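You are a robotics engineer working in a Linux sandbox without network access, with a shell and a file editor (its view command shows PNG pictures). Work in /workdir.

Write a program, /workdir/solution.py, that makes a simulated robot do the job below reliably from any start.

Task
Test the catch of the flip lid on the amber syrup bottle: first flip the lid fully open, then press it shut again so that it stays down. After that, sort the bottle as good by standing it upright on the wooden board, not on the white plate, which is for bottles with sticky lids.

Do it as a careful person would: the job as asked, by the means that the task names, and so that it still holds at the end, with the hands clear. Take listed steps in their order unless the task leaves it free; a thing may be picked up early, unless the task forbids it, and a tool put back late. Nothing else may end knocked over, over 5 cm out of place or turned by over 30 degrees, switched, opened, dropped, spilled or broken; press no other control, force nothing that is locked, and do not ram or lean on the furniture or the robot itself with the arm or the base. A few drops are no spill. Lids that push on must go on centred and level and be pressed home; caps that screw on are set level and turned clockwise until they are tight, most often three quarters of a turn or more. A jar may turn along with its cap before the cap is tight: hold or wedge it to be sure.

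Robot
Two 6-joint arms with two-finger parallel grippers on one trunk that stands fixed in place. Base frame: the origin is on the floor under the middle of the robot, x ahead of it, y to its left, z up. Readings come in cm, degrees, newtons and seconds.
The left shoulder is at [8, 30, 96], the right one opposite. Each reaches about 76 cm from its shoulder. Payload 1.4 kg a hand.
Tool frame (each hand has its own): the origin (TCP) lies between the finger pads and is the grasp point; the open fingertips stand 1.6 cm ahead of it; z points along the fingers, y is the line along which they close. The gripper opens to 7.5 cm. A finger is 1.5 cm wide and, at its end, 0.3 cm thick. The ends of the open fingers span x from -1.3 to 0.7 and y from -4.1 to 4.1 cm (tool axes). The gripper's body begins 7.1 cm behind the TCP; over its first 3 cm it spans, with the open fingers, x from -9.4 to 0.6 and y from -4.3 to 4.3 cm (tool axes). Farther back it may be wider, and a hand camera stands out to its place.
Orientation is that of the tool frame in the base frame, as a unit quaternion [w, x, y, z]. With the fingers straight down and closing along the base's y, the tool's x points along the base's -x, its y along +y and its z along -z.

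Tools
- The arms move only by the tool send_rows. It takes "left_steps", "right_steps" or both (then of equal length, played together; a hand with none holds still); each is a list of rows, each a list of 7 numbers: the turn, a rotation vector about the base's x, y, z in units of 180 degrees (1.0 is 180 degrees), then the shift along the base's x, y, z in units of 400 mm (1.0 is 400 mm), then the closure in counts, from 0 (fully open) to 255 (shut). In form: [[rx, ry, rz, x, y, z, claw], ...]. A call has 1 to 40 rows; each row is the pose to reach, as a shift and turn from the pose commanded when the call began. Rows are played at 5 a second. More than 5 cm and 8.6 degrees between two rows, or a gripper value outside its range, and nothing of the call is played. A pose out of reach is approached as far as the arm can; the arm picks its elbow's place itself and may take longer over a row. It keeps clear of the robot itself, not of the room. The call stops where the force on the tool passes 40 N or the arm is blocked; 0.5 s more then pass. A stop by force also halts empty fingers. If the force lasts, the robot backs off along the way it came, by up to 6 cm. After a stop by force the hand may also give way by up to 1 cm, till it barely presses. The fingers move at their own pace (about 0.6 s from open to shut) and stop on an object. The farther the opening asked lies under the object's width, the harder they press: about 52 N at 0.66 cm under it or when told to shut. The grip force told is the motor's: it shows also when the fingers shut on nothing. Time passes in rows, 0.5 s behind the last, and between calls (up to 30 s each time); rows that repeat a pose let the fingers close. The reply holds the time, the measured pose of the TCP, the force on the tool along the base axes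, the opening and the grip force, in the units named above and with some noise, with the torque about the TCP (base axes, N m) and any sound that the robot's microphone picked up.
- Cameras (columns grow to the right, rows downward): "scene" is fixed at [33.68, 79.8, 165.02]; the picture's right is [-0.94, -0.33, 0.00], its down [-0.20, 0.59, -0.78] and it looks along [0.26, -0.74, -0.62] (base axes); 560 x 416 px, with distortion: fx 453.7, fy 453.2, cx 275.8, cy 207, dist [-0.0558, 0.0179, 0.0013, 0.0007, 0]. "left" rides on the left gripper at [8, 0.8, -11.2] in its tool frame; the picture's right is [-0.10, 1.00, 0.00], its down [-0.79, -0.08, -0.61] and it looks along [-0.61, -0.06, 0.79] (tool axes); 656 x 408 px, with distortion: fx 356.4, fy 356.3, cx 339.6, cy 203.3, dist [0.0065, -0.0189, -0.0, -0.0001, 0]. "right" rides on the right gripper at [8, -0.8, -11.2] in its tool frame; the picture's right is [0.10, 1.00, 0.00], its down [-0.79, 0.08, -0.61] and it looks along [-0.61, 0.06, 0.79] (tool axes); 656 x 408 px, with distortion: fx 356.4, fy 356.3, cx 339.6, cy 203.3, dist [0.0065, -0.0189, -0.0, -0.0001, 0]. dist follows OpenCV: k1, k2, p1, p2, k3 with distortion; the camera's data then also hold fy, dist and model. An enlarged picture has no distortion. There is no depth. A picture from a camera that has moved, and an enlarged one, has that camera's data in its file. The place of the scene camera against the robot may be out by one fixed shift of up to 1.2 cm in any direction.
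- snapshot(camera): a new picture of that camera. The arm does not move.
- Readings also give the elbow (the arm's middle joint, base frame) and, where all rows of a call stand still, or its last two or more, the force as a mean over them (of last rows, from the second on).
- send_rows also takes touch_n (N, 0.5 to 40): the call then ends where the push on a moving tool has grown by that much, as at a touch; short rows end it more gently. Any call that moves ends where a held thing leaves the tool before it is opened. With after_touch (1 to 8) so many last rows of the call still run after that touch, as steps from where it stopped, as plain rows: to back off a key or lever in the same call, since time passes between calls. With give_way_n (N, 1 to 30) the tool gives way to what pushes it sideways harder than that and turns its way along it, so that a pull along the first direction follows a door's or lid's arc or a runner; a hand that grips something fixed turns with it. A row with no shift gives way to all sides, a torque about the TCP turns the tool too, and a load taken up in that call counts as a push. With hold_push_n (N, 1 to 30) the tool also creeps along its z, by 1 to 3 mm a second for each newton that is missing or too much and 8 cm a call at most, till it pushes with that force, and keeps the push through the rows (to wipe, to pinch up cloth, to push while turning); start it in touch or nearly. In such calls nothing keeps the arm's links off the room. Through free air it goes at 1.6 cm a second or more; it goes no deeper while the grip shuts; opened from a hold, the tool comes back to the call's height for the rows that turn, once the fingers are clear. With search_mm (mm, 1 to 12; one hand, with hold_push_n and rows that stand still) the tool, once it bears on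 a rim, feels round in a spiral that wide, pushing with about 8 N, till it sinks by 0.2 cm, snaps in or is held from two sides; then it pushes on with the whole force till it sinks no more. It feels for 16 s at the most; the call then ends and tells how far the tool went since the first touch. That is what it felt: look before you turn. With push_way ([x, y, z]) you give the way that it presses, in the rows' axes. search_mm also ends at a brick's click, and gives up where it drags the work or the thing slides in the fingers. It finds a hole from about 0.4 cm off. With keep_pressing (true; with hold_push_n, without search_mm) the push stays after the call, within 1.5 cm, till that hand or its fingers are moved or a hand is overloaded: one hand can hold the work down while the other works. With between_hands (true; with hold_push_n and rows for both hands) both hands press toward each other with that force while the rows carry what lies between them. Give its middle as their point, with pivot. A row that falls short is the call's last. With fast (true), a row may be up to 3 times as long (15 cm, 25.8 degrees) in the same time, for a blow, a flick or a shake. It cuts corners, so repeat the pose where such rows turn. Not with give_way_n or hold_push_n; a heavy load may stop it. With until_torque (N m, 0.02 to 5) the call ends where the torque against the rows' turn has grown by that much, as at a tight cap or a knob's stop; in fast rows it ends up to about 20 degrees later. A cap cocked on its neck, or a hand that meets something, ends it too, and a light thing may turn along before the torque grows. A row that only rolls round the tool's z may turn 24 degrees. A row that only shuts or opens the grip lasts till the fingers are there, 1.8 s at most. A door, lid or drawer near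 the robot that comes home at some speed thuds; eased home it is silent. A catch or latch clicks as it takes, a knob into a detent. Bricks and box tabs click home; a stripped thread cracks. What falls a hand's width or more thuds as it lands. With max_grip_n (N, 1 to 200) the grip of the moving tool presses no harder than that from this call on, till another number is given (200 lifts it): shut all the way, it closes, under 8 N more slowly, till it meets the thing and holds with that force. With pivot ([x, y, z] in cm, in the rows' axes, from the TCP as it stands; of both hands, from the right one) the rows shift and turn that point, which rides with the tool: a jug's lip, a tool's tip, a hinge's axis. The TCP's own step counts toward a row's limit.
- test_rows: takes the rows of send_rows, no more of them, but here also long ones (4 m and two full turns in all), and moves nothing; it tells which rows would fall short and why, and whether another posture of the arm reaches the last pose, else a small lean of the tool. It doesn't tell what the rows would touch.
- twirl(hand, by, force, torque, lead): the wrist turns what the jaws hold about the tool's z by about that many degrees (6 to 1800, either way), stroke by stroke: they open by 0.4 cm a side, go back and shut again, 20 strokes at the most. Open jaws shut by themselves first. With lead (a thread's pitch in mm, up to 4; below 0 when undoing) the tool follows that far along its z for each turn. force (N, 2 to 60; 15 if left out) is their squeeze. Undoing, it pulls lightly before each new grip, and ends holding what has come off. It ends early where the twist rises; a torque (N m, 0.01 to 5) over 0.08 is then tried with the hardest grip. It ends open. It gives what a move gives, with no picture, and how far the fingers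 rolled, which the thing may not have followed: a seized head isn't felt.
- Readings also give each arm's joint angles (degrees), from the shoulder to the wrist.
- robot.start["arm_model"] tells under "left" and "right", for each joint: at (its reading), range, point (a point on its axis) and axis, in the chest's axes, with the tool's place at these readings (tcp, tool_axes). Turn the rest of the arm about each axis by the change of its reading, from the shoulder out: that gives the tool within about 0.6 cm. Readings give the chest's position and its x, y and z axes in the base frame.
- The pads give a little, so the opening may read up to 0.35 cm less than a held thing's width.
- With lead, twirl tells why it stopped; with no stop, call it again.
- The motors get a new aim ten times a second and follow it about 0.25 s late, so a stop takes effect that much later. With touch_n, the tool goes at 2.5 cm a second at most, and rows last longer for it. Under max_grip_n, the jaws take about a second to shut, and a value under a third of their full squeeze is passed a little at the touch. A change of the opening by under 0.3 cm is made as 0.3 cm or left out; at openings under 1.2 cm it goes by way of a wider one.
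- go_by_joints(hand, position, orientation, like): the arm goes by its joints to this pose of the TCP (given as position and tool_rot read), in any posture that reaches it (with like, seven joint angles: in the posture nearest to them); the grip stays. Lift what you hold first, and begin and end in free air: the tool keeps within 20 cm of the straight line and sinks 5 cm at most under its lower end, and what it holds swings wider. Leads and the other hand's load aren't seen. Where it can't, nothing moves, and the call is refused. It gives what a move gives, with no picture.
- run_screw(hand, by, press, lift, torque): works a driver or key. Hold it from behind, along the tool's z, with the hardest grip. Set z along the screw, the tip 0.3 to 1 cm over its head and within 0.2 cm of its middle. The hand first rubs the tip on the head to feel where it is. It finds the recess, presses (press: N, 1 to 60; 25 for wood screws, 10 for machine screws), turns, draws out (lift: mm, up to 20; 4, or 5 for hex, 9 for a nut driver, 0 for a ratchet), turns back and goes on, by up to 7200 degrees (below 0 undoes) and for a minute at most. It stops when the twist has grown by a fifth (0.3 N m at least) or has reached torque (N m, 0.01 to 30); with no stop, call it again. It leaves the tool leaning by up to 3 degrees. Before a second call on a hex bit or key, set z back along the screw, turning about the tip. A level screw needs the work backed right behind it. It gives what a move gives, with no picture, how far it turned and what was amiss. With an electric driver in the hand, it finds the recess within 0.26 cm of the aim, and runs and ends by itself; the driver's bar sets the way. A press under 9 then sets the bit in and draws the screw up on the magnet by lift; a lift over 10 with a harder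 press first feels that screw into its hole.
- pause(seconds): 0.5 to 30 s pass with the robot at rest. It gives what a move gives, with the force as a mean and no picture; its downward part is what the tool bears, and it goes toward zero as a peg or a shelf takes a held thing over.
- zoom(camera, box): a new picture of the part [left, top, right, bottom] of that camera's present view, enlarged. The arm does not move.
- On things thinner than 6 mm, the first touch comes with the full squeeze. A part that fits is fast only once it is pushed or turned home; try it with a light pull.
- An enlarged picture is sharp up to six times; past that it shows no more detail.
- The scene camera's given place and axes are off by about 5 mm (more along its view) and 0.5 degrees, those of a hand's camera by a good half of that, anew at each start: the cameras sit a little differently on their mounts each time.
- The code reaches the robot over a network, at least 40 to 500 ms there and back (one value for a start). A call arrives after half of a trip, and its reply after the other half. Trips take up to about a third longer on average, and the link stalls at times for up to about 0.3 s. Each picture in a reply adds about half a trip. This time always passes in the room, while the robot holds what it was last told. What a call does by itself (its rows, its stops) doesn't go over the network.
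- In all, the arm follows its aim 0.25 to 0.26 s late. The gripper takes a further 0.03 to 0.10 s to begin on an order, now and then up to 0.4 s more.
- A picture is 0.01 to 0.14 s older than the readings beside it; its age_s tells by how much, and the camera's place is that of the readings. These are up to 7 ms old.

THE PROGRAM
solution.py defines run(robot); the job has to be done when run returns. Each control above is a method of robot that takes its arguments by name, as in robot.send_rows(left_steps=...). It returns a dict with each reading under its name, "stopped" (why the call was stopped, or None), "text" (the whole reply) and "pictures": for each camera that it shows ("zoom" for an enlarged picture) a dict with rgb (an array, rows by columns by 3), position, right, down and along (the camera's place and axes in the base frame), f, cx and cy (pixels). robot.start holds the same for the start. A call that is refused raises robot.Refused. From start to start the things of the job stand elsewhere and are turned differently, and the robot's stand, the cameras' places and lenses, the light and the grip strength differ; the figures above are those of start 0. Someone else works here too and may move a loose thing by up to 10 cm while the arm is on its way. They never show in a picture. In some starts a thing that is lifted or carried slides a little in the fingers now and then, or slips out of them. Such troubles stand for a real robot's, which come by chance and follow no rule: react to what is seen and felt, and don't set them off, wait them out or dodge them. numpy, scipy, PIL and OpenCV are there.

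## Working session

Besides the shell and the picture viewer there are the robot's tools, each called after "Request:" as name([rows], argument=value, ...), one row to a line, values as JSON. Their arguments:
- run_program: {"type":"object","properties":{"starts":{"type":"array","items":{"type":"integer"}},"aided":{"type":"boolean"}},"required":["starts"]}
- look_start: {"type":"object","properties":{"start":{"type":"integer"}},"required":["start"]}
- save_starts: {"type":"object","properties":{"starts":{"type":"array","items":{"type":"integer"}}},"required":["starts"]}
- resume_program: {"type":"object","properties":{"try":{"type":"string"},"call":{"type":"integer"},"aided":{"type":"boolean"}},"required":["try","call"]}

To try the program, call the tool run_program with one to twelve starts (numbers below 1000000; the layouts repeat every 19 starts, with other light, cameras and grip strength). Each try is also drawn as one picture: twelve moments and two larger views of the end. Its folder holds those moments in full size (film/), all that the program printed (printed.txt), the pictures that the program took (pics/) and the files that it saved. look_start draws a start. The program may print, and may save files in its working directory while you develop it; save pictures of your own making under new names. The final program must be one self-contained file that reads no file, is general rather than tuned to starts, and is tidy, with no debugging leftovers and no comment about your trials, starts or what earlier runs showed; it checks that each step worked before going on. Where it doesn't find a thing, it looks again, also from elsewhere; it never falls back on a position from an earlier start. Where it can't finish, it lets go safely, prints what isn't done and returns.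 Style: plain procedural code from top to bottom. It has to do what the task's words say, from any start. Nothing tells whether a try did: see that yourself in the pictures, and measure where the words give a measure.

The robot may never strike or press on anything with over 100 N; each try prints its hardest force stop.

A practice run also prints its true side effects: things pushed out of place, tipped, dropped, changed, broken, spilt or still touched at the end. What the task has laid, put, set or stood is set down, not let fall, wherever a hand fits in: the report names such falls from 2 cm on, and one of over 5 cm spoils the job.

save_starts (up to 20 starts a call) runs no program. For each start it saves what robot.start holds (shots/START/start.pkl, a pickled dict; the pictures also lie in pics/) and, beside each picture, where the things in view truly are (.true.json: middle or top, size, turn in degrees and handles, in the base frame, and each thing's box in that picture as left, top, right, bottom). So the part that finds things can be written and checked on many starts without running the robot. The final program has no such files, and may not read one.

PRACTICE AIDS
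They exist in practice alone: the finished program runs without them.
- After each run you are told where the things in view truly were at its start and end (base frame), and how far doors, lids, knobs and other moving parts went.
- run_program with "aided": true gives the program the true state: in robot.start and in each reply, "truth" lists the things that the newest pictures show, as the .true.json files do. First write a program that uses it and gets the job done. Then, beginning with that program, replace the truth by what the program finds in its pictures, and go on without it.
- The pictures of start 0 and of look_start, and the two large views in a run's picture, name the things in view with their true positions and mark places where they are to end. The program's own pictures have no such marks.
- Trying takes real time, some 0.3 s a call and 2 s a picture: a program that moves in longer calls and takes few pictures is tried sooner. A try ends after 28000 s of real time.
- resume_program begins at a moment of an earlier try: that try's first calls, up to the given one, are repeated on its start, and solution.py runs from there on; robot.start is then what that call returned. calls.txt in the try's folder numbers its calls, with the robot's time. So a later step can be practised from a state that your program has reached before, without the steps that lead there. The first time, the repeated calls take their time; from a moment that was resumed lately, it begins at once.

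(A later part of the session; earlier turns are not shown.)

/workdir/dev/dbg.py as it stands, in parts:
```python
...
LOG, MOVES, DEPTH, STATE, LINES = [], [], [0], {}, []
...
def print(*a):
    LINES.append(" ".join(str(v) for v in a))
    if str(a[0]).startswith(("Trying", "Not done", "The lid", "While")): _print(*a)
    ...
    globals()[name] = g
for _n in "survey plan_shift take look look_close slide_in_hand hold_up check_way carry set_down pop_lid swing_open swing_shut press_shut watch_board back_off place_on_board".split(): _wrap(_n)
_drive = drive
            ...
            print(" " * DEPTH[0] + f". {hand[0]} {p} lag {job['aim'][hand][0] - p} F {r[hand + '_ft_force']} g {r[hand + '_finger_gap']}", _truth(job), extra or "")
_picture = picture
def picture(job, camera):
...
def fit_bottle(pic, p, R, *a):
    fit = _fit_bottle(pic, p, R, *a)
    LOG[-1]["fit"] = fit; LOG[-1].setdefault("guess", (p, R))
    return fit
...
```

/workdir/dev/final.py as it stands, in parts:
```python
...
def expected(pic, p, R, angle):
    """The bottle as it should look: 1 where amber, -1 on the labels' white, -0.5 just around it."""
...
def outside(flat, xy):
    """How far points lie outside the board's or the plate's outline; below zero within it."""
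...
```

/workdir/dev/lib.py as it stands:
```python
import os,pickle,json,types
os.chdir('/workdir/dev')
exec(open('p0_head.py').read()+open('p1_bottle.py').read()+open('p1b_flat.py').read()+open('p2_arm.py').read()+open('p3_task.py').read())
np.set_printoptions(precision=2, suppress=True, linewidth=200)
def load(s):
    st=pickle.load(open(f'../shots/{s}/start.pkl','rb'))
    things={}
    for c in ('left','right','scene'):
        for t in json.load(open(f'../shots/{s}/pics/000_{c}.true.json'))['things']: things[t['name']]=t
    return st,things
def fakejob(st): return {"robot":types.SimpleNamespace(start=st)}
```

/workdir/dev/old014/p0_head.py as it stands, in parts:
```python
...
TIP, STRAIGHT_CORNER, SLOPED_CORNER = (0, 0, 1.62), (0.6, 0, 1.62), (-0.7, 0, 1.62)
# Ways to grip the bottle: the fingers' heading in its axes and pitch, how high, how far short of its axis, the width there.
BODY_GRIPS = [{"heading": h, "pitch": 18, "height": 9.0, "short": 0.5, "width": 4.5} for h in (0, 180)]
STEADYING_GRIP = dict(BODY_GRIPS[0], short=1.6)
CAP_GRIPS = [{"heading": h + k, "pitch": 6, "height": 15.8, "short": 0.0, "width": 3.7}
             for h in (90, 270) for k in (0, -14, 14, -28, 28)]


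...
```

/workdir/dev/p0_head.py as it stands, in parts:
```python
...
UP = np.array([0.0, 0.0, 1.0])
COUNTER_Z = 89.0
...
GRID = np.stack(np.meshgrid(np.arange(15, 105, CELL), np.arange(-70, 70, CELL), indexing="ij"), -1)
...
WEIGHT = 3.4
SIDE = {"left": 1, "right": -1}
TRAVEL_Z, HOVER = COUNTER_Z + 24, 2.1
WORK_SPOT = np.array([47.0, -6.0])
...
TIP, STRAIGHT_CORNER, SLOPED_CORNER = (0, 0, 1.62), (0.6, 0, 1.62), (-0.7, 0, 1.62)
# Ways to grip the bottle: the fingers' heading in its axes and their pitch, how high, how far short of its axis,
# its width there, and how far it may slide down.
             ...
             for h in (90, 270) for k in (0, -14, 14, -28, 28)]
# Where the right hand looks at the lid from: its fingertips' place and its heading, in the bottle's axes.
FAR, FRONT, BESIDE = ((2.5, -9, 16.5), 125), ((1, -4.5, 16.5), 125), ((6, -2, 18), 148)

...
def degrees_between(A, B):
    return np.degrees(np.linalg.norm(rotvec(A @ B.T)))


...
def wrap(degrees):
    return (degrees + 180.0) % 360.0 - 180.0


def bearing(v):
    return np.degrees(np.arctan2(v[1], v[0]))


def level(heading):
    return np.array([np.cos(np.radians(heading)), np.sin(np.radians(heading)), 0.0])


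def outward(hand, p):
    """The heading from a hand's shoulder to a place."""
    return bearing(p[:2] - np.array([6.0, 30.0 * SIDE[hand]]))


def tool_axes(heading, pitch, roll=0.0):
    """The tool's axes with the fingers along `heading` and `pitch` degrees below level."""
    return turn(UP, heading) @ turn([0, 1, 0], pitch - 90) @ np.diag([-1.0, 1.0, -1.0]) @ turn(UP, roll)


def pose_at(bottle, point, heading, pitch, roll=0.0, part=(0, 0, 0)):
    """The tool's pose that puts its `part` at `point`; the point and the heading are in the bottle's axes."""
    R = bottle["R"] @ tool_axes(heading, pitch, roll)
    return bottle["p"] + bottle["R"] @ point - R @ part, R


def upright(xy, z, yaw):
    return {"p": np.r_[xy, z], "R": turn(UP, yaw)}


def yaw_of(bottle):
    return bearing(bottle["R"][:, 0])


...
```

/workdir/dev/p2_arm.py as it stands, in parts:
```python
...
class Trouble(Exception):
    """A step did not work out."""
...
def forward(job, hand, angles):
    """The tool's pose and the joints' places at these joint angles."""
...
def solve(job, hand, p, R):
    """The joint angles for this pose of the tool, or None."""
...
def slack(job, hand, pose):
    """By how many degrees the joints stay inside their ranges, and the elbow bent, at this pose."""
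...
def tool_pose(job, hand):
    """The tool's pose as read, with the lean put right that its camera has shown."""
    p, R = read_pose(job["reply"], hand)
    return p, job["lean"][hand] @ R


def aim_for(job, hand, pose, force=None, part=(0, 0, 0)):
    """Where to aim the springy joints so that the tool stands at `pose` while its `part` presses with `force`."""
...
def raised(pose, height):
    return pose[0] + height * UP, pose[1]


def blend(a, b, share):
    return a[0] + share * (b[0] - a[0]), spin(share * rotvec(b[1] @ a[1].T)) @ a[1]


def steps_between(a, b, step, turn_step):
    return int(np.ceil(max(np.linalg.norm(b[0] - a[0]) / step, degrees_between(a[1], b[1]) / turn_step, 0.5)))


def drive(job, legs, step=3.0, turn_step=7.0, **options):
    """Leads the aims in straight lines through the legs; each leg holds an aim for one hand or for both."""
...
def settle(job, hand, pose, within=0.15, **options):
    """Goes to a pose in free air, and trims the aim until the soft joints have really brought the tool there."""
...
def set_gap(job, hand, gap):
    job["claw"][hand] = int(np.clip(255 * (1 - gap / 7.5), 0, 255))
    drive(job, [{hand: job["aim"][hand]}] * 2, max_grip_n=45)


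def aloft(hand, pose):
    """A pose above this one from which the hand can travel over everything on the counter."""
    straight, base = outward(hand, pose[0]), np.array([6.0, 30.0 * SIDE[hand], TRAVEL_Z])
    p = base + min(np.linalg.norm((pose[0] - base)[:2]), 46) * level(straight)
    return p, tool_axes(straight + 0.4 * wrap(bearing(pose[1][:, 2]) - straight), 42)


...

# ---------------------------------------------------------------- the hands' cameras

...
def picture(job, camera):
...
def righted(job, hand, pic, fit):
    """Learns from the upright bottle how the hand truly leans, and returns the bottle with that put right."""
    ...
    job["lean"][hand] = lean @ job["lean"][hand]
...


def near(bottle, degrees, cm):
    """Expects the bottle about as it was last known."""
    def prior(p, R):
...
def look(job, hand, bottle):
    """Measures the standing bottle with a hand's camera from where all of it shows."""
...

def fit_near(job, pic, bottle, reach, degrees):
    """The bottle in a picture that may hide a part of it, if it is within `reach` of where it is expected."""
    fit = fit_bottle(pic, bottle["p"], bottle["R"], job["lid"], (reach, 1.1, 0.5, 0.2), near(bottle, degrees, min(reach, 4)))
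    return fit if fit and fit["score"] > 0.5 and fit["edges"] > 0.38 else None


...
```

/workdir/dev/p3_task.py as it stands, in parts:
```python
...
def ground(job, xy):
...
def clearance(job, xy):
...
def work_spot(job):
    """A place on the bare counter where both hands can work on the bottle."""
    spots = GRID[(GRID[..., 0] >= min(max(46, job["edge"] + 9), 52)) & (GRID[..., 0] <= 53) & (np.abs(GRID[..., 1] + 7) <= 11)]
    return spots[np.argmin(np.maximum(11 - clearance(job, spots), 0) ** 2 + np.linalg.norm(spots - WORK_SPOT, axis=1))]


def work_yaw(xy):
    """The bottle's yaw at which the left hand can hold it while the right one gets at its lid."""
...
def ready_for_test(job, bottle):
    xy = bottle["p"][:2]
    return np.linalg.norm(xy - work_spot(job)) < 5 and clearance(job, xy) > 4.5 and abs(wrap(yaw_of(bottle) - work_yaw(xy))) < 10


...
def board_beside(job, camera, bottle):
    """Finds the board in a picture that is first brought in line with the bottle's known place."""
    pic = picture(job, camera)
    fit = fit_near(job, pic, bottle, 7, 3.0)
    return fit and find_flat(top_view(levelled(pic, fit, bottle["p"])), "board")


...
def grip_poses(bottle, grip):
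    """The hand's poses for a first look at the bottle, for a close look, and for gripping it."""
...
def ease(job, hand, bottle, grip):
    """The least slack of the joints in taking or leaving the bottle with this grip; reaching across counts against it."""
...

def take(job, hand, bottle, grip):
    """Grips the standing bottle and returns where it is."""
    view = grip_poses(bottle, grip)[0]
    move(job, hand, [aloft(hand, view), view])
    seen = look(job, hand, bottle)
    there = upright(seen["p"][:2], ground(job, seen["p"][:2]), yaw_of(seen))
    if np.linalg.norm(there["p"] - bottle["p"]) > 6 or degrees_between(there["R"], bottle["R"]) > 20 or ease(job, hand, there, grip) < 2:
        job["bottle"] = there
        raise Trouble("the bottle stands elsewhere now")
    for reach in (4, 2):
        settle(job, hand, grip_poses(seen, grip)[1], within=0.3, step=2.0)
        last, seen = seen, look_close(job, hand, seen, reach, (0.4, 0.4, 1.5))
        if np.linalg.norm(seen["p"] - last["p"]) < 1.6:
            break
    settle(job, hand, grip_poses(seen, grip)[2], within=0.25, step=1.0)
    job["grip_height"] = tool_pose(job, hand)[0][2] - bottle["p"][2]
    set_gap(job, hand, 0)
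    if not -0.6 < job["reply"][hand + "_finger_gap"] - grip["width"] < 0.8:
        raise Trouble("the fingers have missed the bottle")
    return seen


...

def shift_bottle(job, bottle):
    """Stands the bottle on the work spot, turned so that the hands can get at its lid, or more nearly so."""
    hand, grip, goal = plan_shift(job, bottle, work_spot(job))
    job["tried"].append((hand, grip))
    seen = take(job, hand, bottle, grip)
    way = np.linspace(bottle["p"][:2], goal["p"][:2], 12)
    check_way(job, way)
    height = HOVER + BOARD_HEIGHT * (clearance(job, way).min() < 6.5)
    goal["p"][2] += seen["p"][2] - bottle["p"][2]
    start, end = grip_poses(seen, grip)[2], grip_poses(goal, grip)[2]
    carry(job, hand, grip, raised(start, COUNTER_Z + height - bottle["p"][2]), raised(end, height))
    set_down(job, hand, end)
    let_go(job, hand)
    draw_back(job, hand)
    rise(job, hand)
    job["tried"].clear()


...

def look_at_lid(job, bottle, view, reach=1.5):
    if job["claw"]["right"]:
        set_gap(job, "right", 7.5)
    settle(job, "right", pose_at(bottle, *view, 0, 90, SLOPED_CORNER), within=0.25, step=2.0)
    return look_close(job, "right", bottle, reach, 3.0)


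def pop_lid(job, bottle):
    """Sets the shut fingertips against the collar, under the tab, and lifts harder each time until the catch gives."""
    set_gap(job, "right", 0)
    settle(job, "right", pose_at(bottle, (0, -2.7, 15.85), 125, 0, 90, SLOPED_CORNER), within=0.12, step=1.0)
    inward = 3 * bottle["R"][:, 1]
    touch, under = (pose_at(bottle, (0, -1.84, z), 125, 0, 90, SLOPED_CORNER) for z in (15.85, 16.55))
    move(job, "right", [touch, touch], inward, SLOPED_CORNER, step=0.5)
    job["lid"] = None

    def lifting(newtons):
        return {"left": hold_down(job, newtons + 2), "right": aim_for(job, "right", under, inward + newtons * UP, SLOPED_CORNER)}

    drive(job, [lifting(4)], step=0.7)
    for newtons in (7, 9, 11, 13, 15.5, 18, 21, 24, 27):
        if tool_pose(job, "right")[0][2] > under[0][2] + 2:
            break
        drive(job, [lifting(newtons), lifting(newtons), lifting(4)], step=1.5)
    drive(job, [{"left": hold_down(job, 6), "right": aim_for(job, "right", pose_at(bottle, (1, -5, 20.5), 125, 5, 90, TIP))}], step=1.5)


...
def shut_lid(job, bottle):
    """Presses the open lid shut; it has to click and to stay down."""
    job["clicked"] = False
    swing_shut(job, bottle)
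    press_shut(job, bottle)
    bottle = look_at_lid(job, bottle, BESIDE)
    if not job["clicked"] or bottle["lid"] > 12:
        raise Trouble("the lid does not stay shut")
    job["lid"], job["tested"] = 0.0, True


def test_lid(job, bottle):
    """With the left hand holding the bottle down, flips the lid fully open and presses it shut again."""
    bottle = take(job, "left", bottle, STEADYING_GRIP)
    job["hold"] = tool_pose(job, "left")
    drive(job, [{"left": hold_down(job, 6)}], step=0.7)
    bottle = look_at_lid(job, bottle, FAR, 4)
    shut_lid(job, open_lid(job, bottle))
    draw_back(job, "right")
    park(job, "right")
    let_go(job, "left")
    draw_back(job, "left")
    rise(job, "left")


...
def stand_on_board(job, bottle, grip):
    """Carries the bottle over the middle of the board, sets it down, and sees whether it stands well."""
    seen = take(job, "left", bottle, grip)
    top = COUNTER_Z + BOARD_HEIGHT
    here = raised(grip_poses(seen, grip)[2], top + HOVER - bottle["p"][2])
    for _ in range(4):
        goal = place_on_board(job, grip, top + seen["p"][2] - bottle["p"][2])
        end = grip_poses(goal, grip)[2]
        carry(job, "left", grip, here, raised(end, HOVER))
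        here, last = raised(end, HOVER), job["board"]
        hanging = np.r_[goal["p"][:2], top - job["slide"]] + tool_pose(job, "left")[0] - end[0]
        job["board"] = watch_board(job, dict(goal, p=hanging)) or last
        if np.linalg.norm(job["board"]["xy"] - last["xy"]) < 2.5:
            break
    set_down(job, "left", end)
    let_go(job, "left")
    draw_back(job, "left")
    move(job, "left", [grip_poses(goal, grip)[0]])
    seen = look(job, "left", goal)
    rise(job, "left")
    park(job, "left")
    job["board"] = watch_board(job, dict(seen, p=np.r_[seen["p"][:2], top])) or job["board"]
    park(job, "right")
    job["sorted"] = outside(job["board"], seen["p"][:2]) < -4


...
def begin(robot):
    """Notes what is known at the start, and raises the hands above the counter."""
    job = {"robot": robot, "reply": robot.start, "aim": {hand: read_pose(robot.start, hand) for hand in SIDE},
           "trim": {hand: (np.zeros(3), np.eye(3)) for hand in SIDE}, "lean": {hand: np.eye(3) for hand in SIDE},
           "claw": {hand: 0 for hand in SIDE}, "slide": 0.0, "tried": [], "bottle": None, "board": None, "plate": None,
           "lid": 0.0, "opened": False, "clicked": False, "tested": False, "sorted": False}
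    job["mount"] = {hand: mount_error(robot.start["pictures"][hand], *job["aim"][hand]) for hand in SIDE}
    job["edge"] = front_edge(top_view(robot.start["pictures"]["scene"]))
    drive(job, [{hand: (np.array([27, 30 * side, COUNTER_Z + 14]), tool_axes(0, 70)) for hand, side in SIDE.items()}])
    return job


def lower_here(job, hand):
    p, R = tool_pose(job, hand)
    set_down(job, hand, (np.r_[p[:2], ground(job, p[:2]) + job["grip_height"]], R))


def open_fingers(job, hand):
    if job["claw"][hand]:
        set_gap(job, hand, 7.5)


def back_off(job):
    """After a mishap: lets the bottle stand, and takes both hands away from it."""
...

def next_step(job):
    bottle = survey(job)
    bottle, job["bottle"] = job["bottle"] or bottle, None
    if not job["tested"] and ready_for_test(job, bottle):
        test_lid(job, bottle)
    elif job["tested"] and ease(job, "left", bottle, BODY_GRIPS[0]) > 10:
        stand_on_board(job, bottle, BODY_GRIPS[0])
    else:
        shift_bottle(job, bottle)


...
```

```bash
cd /workdir/dev && python - <<'EOF'
def sub(path, a, b):
    s=open(path).read(); assert s.count(a)==1,(path,a,s.count(a)); open(path,'w').write(s.replace(a,b))
def between(path, a, b, new):
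    s=open(path).read(); i=s.index(a); j=s.index(b,i); open(path,'w').write(s[:i]+new+s[j:])
sub('p0_head.py','TRAVEL_Z, HOVER = COUNTER_Z + 24, 2.1','TRAVEL_Z, HOVER = COUNTER_Z + 24, 2.5')
between('p0_head.py','# Ways to grip','# Where the right hand','''# Ways to grip the bottle: the fingers' heading in its axes and pitch, how high, how far short of its axis, the width there.
BODY_GRIPS = [{"heading": h, "pitch": 18, "height": 9.0, "short": 0.5, "width": 4.5} for h in (0, 180)]
STEADYING_GRIP = dict(BODY_GRIPS[0], pitch=15, height=9.2, short=2.0)
CAP_GRIPS = [{"heading": h + k, "pitch": 6, "height": 15.8, "short": 0.0, "width": 3.7}
             for h in (90, 270) for k in (0, -14, 14, -28, 28)]
''')
sub('p0_head.py','((6, -2, 18), 148)','((6, -2, 18), 146)')
between('p2_arm.py','def aloft(','# ---------------------------------------------------------------- the hands\' cameras','''def travel(job, hand, pose):
    """Goes to a pose through free air, turning the joints evenly, so that none of them meets its end on the way."""
    start, end = np.array(job["reply"][hand + "_joint angles"]), solve(job, hand, *pose)
    way = [] if end is None else [forward(job, hand, start + k / 4 * (end - start))[:2] for k in (1, 2, 3)]
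    drive(job, [{hand: aim} for aim in way + [pose]], step=3.5, turn_step=8)


def aloft(hand, pose):
    """A pose above this one from which the hand can travel over everything on the counter."""
    straight, base = outward(hand, pose[0]), np.array([6.0, 30.0 * SIDE[hand], TRAVEL_Z])
    p = base + min(np.linalg.norm((pose[0] - base)[:2]), 46) * level(straight)
    return p, tool_axes(straight + 0.4 * wrap(bearing(pose[1][:, 2]) - straight), 42)


def park(job, hand, inward=0.0):
    """Takes a hand that is in free air to its side, from where its camera overlooks the counter."""
    job["trim"][hand], job["lean"][hand] = (np.zeros(3), np.eye(3)), np.eye(3)
    pose = np.array([28, SIDE[hand] * (30 - inward), COUNTER_Z + 21]), tool_axes(-SIDE[hand] * (20 + inward / 4), 58)
    if np.linalg.norm(pose[0] - job["aim"][hand][0]) > 1:
        travel(job, hand, pose)


''')
s=open('p2_arm.py').read(); i=s.index('def fit_near(')
open('p2_arm.py','w').write(s[:i]+'''def fit_near(job, pic, bottle, reach, prior):
    """The bottle in a picture that may hide a part of it, if it is within `reach` of where it is expected."""
    fit = fit_bottle(pic, bottle["p"], bottle["R"], job["lid"], (reach, 1.1, 0.5, 0.2), prior)
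    return fit if fit and fit["score"] > 0.5 and fit["edges"] > 0.42 else None


def look_close(job, hand, bottle, reach, degrees, cm):
    """Measures the standing bottle from near by; None if the picture does not show it there."""
    pic = picture(job, hand)
    fit = fit_near(job, pic, bottle, reach, near(bottle, degrees, cm))
    return fit and righted(job, hand, pic, fit)
''')
P='p3_task.py'
sub(P,'fit_near(job, pic, bottle, 7, 3.0)','fit_near(job, pic, bottle, 7, near(bottle, 3.0, 4.0))')
sub(P,'''    spots = GRID[(GRID[..., 0] >= min(max(46, job["edge"] + 9), 52)) & (GRID[..., 0] <= 53) & (np.abs(GRID[..., 1] + 7) <= 11)]
''','''    x, y = np.moveaxis(GRID, -1, 0)
    spots = GRID[(x >= min(max(46, job["edge"] + 9), 52)) & (x <= 53) & (y <= 4) & (np.hypot(x - 6, y - 30) < 62)]
''')
sub(P,'''    return np.linalg.norm(xy - work_spot(job)) < 5 and clearance(job, xy) > 4.5 and abs(wrap(yaw_of(bottle) - work_yaw(xy))) < 10
''','''    return (np.linalg.norm(xy - work_spot(job)) < 5 and clearance(job, xy) > 4.5
            and abs(wrap(yaw_of(bottle) - work_yaw(xy))) < 9 and ease(job, "left", bottle, STEADYING_GRIP) > 8)
''')
between(P,'def take(','def shift_bottle(','''def sight(job, hand, bottle, grip):
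    """Takes the first look at the bottle that is to be gripped."""
    seen = look(job, hand, bottle)
    there = upright(seen["p"][:2], ground(job, seen["p"][:2]), yaw_of(seen))
    if np.linalg.norm(there["p"] - bottle["p"]) > 6 or degrees_between(there["R"], bottle["R"]) > 20 or ease(job, hand, there, grip) < 2:
        job["bottle"] = there
        raise Trouble("the bottle stands elsewhere now")
    return seen


def take(job, hand, bottle, grip):
    """Grips the standing bottle and returns where it is."""
    view = grip_poses(bottle, grip)[0]
    move(job, hand, [aloft(hand, view), view])
    seen = sight(job, hand, bottle, grip)
    for second_time in (False, True):
        settle(job, hand, grip_poses(seen, grip)[1], within=0.3, step=2.0)
        closer = look_close(job, hand, seen, 1.6, (0.4, 0.4, 1.5), 0.7)
        if closer or second_time:
            break
        move(job, hand, [grip_poses(seen, grip)[0]])
        seen = sight(job, hand, bottle, grip)
    seen = closer or seen
    settle(job, hand, grip_poses(seen, grip)[2], within=0.25, step=1.0)
    set_gap(job, hand, 0)
    job["gap"] = job["reply"][hand + "_finger_gap"]
    if not -0.6 < job["gap"] - grip["width"] < 0.8:
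        raise Trouble("the fingers have missed the bottle")
    return seen


def hold_up(job, hand, pose):
    """Raises the bottle to this pose of the hand, with brief extra pulls against the joints' friction."""
    for extra in (1.2, 1.9, 2.6, 3.3, 4.0, 4.0):
        if job["reply"][hand + "_finger_gap"] < job["gap"] - 0.18:
            raise Trouble("the bottle has slid in the fingers")
        if tool_pose(job, hand)[0][2] > pose[0][2] - 0.6:
            return
        drive(job, [{hand: aim_for(job, hand, pose, (WEIGHT + more) * UP)} for more in (extra, extra, extra, 0)], step=0.9)
    raise Trouble("the bottle does not come up")


def carry(job, hand, start, goal):
    """Lifts the bottle to one pose of the hand and carries it to another, keeping the sagging arm to its way."""
    hold_up(job, hand, start)
    n = steps_between(start, goal, 5, 30)
    for k in range(1, n + 1):
        pose = blend(start, goal, k / n)
        move(job, hand, [pose], WEIGHT * UP, step=1.3, turn_step=5)
        miss, (shift, twist) = pose[0] - tool_pose(job, hand)[0], job["trim"][hand]
        if np.linalg.norm(miss[:2]) > 2.2:
            raise Trouble("the bottle is caught on something")
        job["trim"][hand] = np.clip(shift + 0.4 * miss, -0.8, 0.8), twist
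        hold_up(job, hand, raised(pose, -1.0 if k == n else 0.0))


def set_down(job, hand, pose):
    """Lowers the bottle until it stands."""
    drive(job, [{hand: aim_for(job, hand, pose, force * UP)} for force in (WEIGHT, 0.0, -1.5)], step=0.6)


def let_go(job, hand):
    """Takes the load off the arm and opens the fingers gently."""
    move(job, hand, [tool_pose(job, hand)], step=1.0)
    set_gap(job, hand, job["reply"][hand + "_finger_gap"] + 0.7)
    set_gap(job, hand, 7.5)


def draw_back(job, hand):
    """Takes fingers that point at the bottle from the side straight back from it."""
    p, R = tool_pose(job, hand)
    back = p - 7 * level(bearing(R[:, 2])) + 1.5 * UP, R
    if R[2, 2] > -0.5 and (hand == "left" or abs(R[2, 1]) < 0.5 or slack(job, hand, back) > 5):
        move(job, hand, [back], step=1.5)


def rise(job, hand):
    p, R = tool_pose(job, hand)
    if R[2, 2] > -0.75:
        travel(job, hand, aloft(hand, (p - 4 * level(bearing(R[:, 2])), R)))


''')
sub(P,'''if R[2, 2] > -0.5 and (hand == "left" or abs(R[2, 1]) < 0.5 or slack(job, hand, back) > 5):''','''if R[2, 2] > -0.5 and (abs(R[2, 1]) < 0.5 or slack(job, hand, back) > 5):''')
sub(P,'''    goal["p"][2] += seen["p"][2] - bottle["p"][2]
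    start, end = grip_poses(seen, grip)[2], grip_poses(goal, grip)[2]
    carry(job, hand, grip, raised(''','''    goal = upright(goal["p"][:2], COUNTER_Z + seen["p"][2] - bottle["p"][2], yaw_of(goal) + np.clip(wrap(yaw_of(seen) - yaw_of(bottle)), -6, 6))
    start, end = grip_poses(seen, grip)[2], grip_poses(goal, grip)[2]
    carry(job, hand, raised(''')
between(P,'def look_at_lid(','def pop_lid(','''def look_at_lid(job, bottle, view, reach=1.5):
    """Measures the held bottle and its lid with the right hand's camera."""
    open_fingers(job, "right")
    poses = [pose_at(bottle, view[0], view[1] - less, 0, 90, SLOPED_CORNER) for less in (0, 4, 8)]
    settle(job, "right", max(poses, key=lambda pose: min(slack(job, "right", pose), 7)), within=0.25, step=2.0)
    seen = look_close(job, "right", bottle, reach, 3.0, reach)
    if not seen:
        raise Trouble("the bottle is not to be seen in the left hand")
    return seen


''')
sub(P,'''        raise Trouble("the lid does not stay shut")
    job["lid"], job["tested"] = 0.0, True
''','''        raise Trouble("the lid does not stay shut")
    job["lid"], job["tested"] = 0.0, True
    move(job, "right", [pose_at(bottle, *FAR, 0, 90, SLOPED_CORNER)])
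''')
sub(P,'''    draw_back(job, "right")
    park(job, "right")
    let_go''','''    park(job, "right")
    let_go''')
sub(P,'carry(job, "left", grip, here,','carry(job, "left", here,')
sub(P,'top - job["slide"]] +','top] +')
sub(P,'"slide": 0.0, "tried"','"tried"')
between(P,'def lower_here(','def next_step(','''def clear_of_edges(job, hand):
    """Takes the held bottle to the nearest place that is wholly on the counter or wholly on the board."""
    p, R = tool_pose(job, hand)
    spots = GRID[(clearance(job, GRID) > 5) | (outside(job["board"], GRID) < -5)]
    spot = spots[np.argmin(np.linalg.norm(spots - p[:2], axis=1))]
    if np.linalg.norm(spot - p[:2]) > 1:
        move(job, hand, [(np.r_[spot, p[2]], R)], WEIGHT * UP, step=1.0)


def feel_down(job, hand):
    """Lets the held bottle sink until it stands."""
    for _ in range(4):
        pose = tool_pose(job, hand)
        move(job, hand, [pose], -1.5 * UP, step=0.6)
        if tool_pose(job, hand)[0][2] > pose[0][2] - 0.4:
            return


def back_off(job):
    """After a mishap: lets the bottle stand, and takes both hands away from it."""
    for hand in ("right", "left"):
        holding = job["claw"][hand] == 255 and job["reply"][hand + "_finger_gap"] > 2.7
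        release = (clear_of_edges, feel_down, let_go, open_fingers) if holding else ()
        for step in release + (draw_back, rise, open_fingers, park):
            try:
                step(job, hand)
            except (Trouble, job["robot"].Refused) as trouble:
                print("While backing off:", trouble)


''')
sub('p2_arm.py','def travel(','''def open_fingers(job, hand):
    if job["claw"][hand]:
        set_gap(job, hand, 7.5)


def travel(''')
sub('dbg.py','slide_in_hand hold_up check_way carry','check_way carry clear_of_edges feel_down')
sub('dbg.py','_picture = picture','''_move = move
def move(job, hand, poses, *a, **k):
    _move(job, hand, poses, *a, **k)
    if traceback.extract_stack()[-2].name == "carry": print(" " * DEPTH[0] + "miss", poses[-1][0] - tool_pose(job, hand)[0], "to board %.1f" % outside(job["board"], poses[-1][0][:2]))
_picture = picture''')
EOF
cat > j2.py <<'EOF'
exec(open('/workdir/dev/lib.py').read())
st,T=load(8); job=fakejob(st)
def path(hand,a,b):
    s,e=solve(job,hand,*a),solve(job,hand,*b)
    return np.array([forward(job,hand,s+k/8*(e-s))[0] for k in range(9)])
parkp=lambda h:(np.array([28,SIDE[h]*30,110.]),tool_axes(-SIDE[h]*20,58))
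b=upright((47,-6),89,work_yaw(np.array((47,-6))))
loc=lambda P,b:(P-b['p'])@b['R']
for name,p in {'far':pose_at(b,*FAR,0,90,SLOPED_CORNER),'beside':pose_at(b,*BESIDE,0,90,SLOPED_CORNER),'under':pose_at(b,(-0.3,6.1,15),145,10,90,STRAIGHT_CORNER),'tab':pose_at(b,(0,-1.84,16),125,0,90,SLOPED_CORNER)}.items():
    back=p[0]-7*level(bearing(p[1][:,2]))+1.5*UP,p[1]; sl=slack(job,'right',back)
    if name!='far' and sl>5: p=back
    goal=parkp('right') if name=='far' else aloft('right',(p[0]-4*level(bearing(p[1][:,2])),p[1]))
    print(name,round(sl),loc(path('right',p,goal),b)[::2].round(1).tolist())
for hand,xy,yaw,g in (('left',(47,-6),-78,BODY_GRIPS[0]),('left',(70,20),-10,BODY_GRIPS[0]),('right',(47,-6),-78,CAP_GRIPS[0]),('right',(47,-6),-100,BODY_GRIPS[1]),('left',(47,-6),-120,CAP_GRIPS[0])):
    b=upright(xy,89,yaw); p=grip_poses(b,g)[2]; p=p[0]-7*level(bearing(p[1][:,2]))+1.5*UP,p[1]
    al=aloft(hand,(p[0]-4*level(bearing(p[1][:,2])),p[1])); P=path(hand,p,al); Q=path(hand,al,parkp(hand))
    print(hand,'dist',np.linalg.norm(P[:,:2]-xy,axis=1).round(1),'z',P[:,2].round(0),'| park z',Q[:,2].min().round(1),'dist',np.linalg.norm(Q[:,:2]-xy,axis=1).min().round(1))
EOF
python j2.py; bash mk.sh; python -m pyflakes final.py
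```

```text
far 13 [[2.9, -10.7, 16.5], [7.1, -7.0, 15.6], [12.1, -8.0, 15.9], [16.7, -13.9, 17.7], [19.7, -23.4, 21.0]]
beside 9 [[12.8, -7.4, 19.5], [12.5, -3.1, 21.2], [12.8, -1.6, 22.0], [14.0, -3.9, 22.6], [16.1, -9.6, 24.0]]
under 24 [[7.1, 1.7, 16.8], [6.6, 3.7, 18.1], [6.9, 4.0, 19.5], [8.2, 2.5, 21.4], [10.4, -0.6, 24.0]]
tab 23 [[4.4, -9.3, 17.5], [3.7, -5.7, 18.0], [3.5, -5.2, 19.2], [4.4, -7.6, 21.1], [6.7, -12.6, 24.0]]
left dist [ 7.5  7.2  7.2  7.4  7.8  8.4  9.2 10.2 11.5] z [ 99. 101. 103. 104. 106. 108. 110. 111. 113.] | park z 110.0 dist 11.5
left dist [ 7.5  7.8  8.5  9.4 10.7 12.2 14.1 16.3 18.8] z [ 99. 101. 103. 104. 106. 108. 110. 111. 113.] | park z 110.0 dist 18.8
right dist [ 7.   6.4  6.1  6.1  6.4  7.1  8.   9.3 11. ] z [106. 107. 108. 109. 109. 110. 111. 112. 113.] | park z 110.0 dist 11.0
right dist [ 7.5  7.6  7.9  8.2  8.7  9.2  9.9 10.6 11.5] z [100. 101. 102. 104. 106. 107. 109. 111. 113.] | park z 110.0 dist 11.5
left dist [ 7.   6.2  5.8  5.8  6.1  6.8  7.9  9.3 11. ] z [106. 107. 108. 108. 109. 110. 111. 112. 113.] | park z 110.0 dist 11.0
python3.13: No module named pyflakes
```

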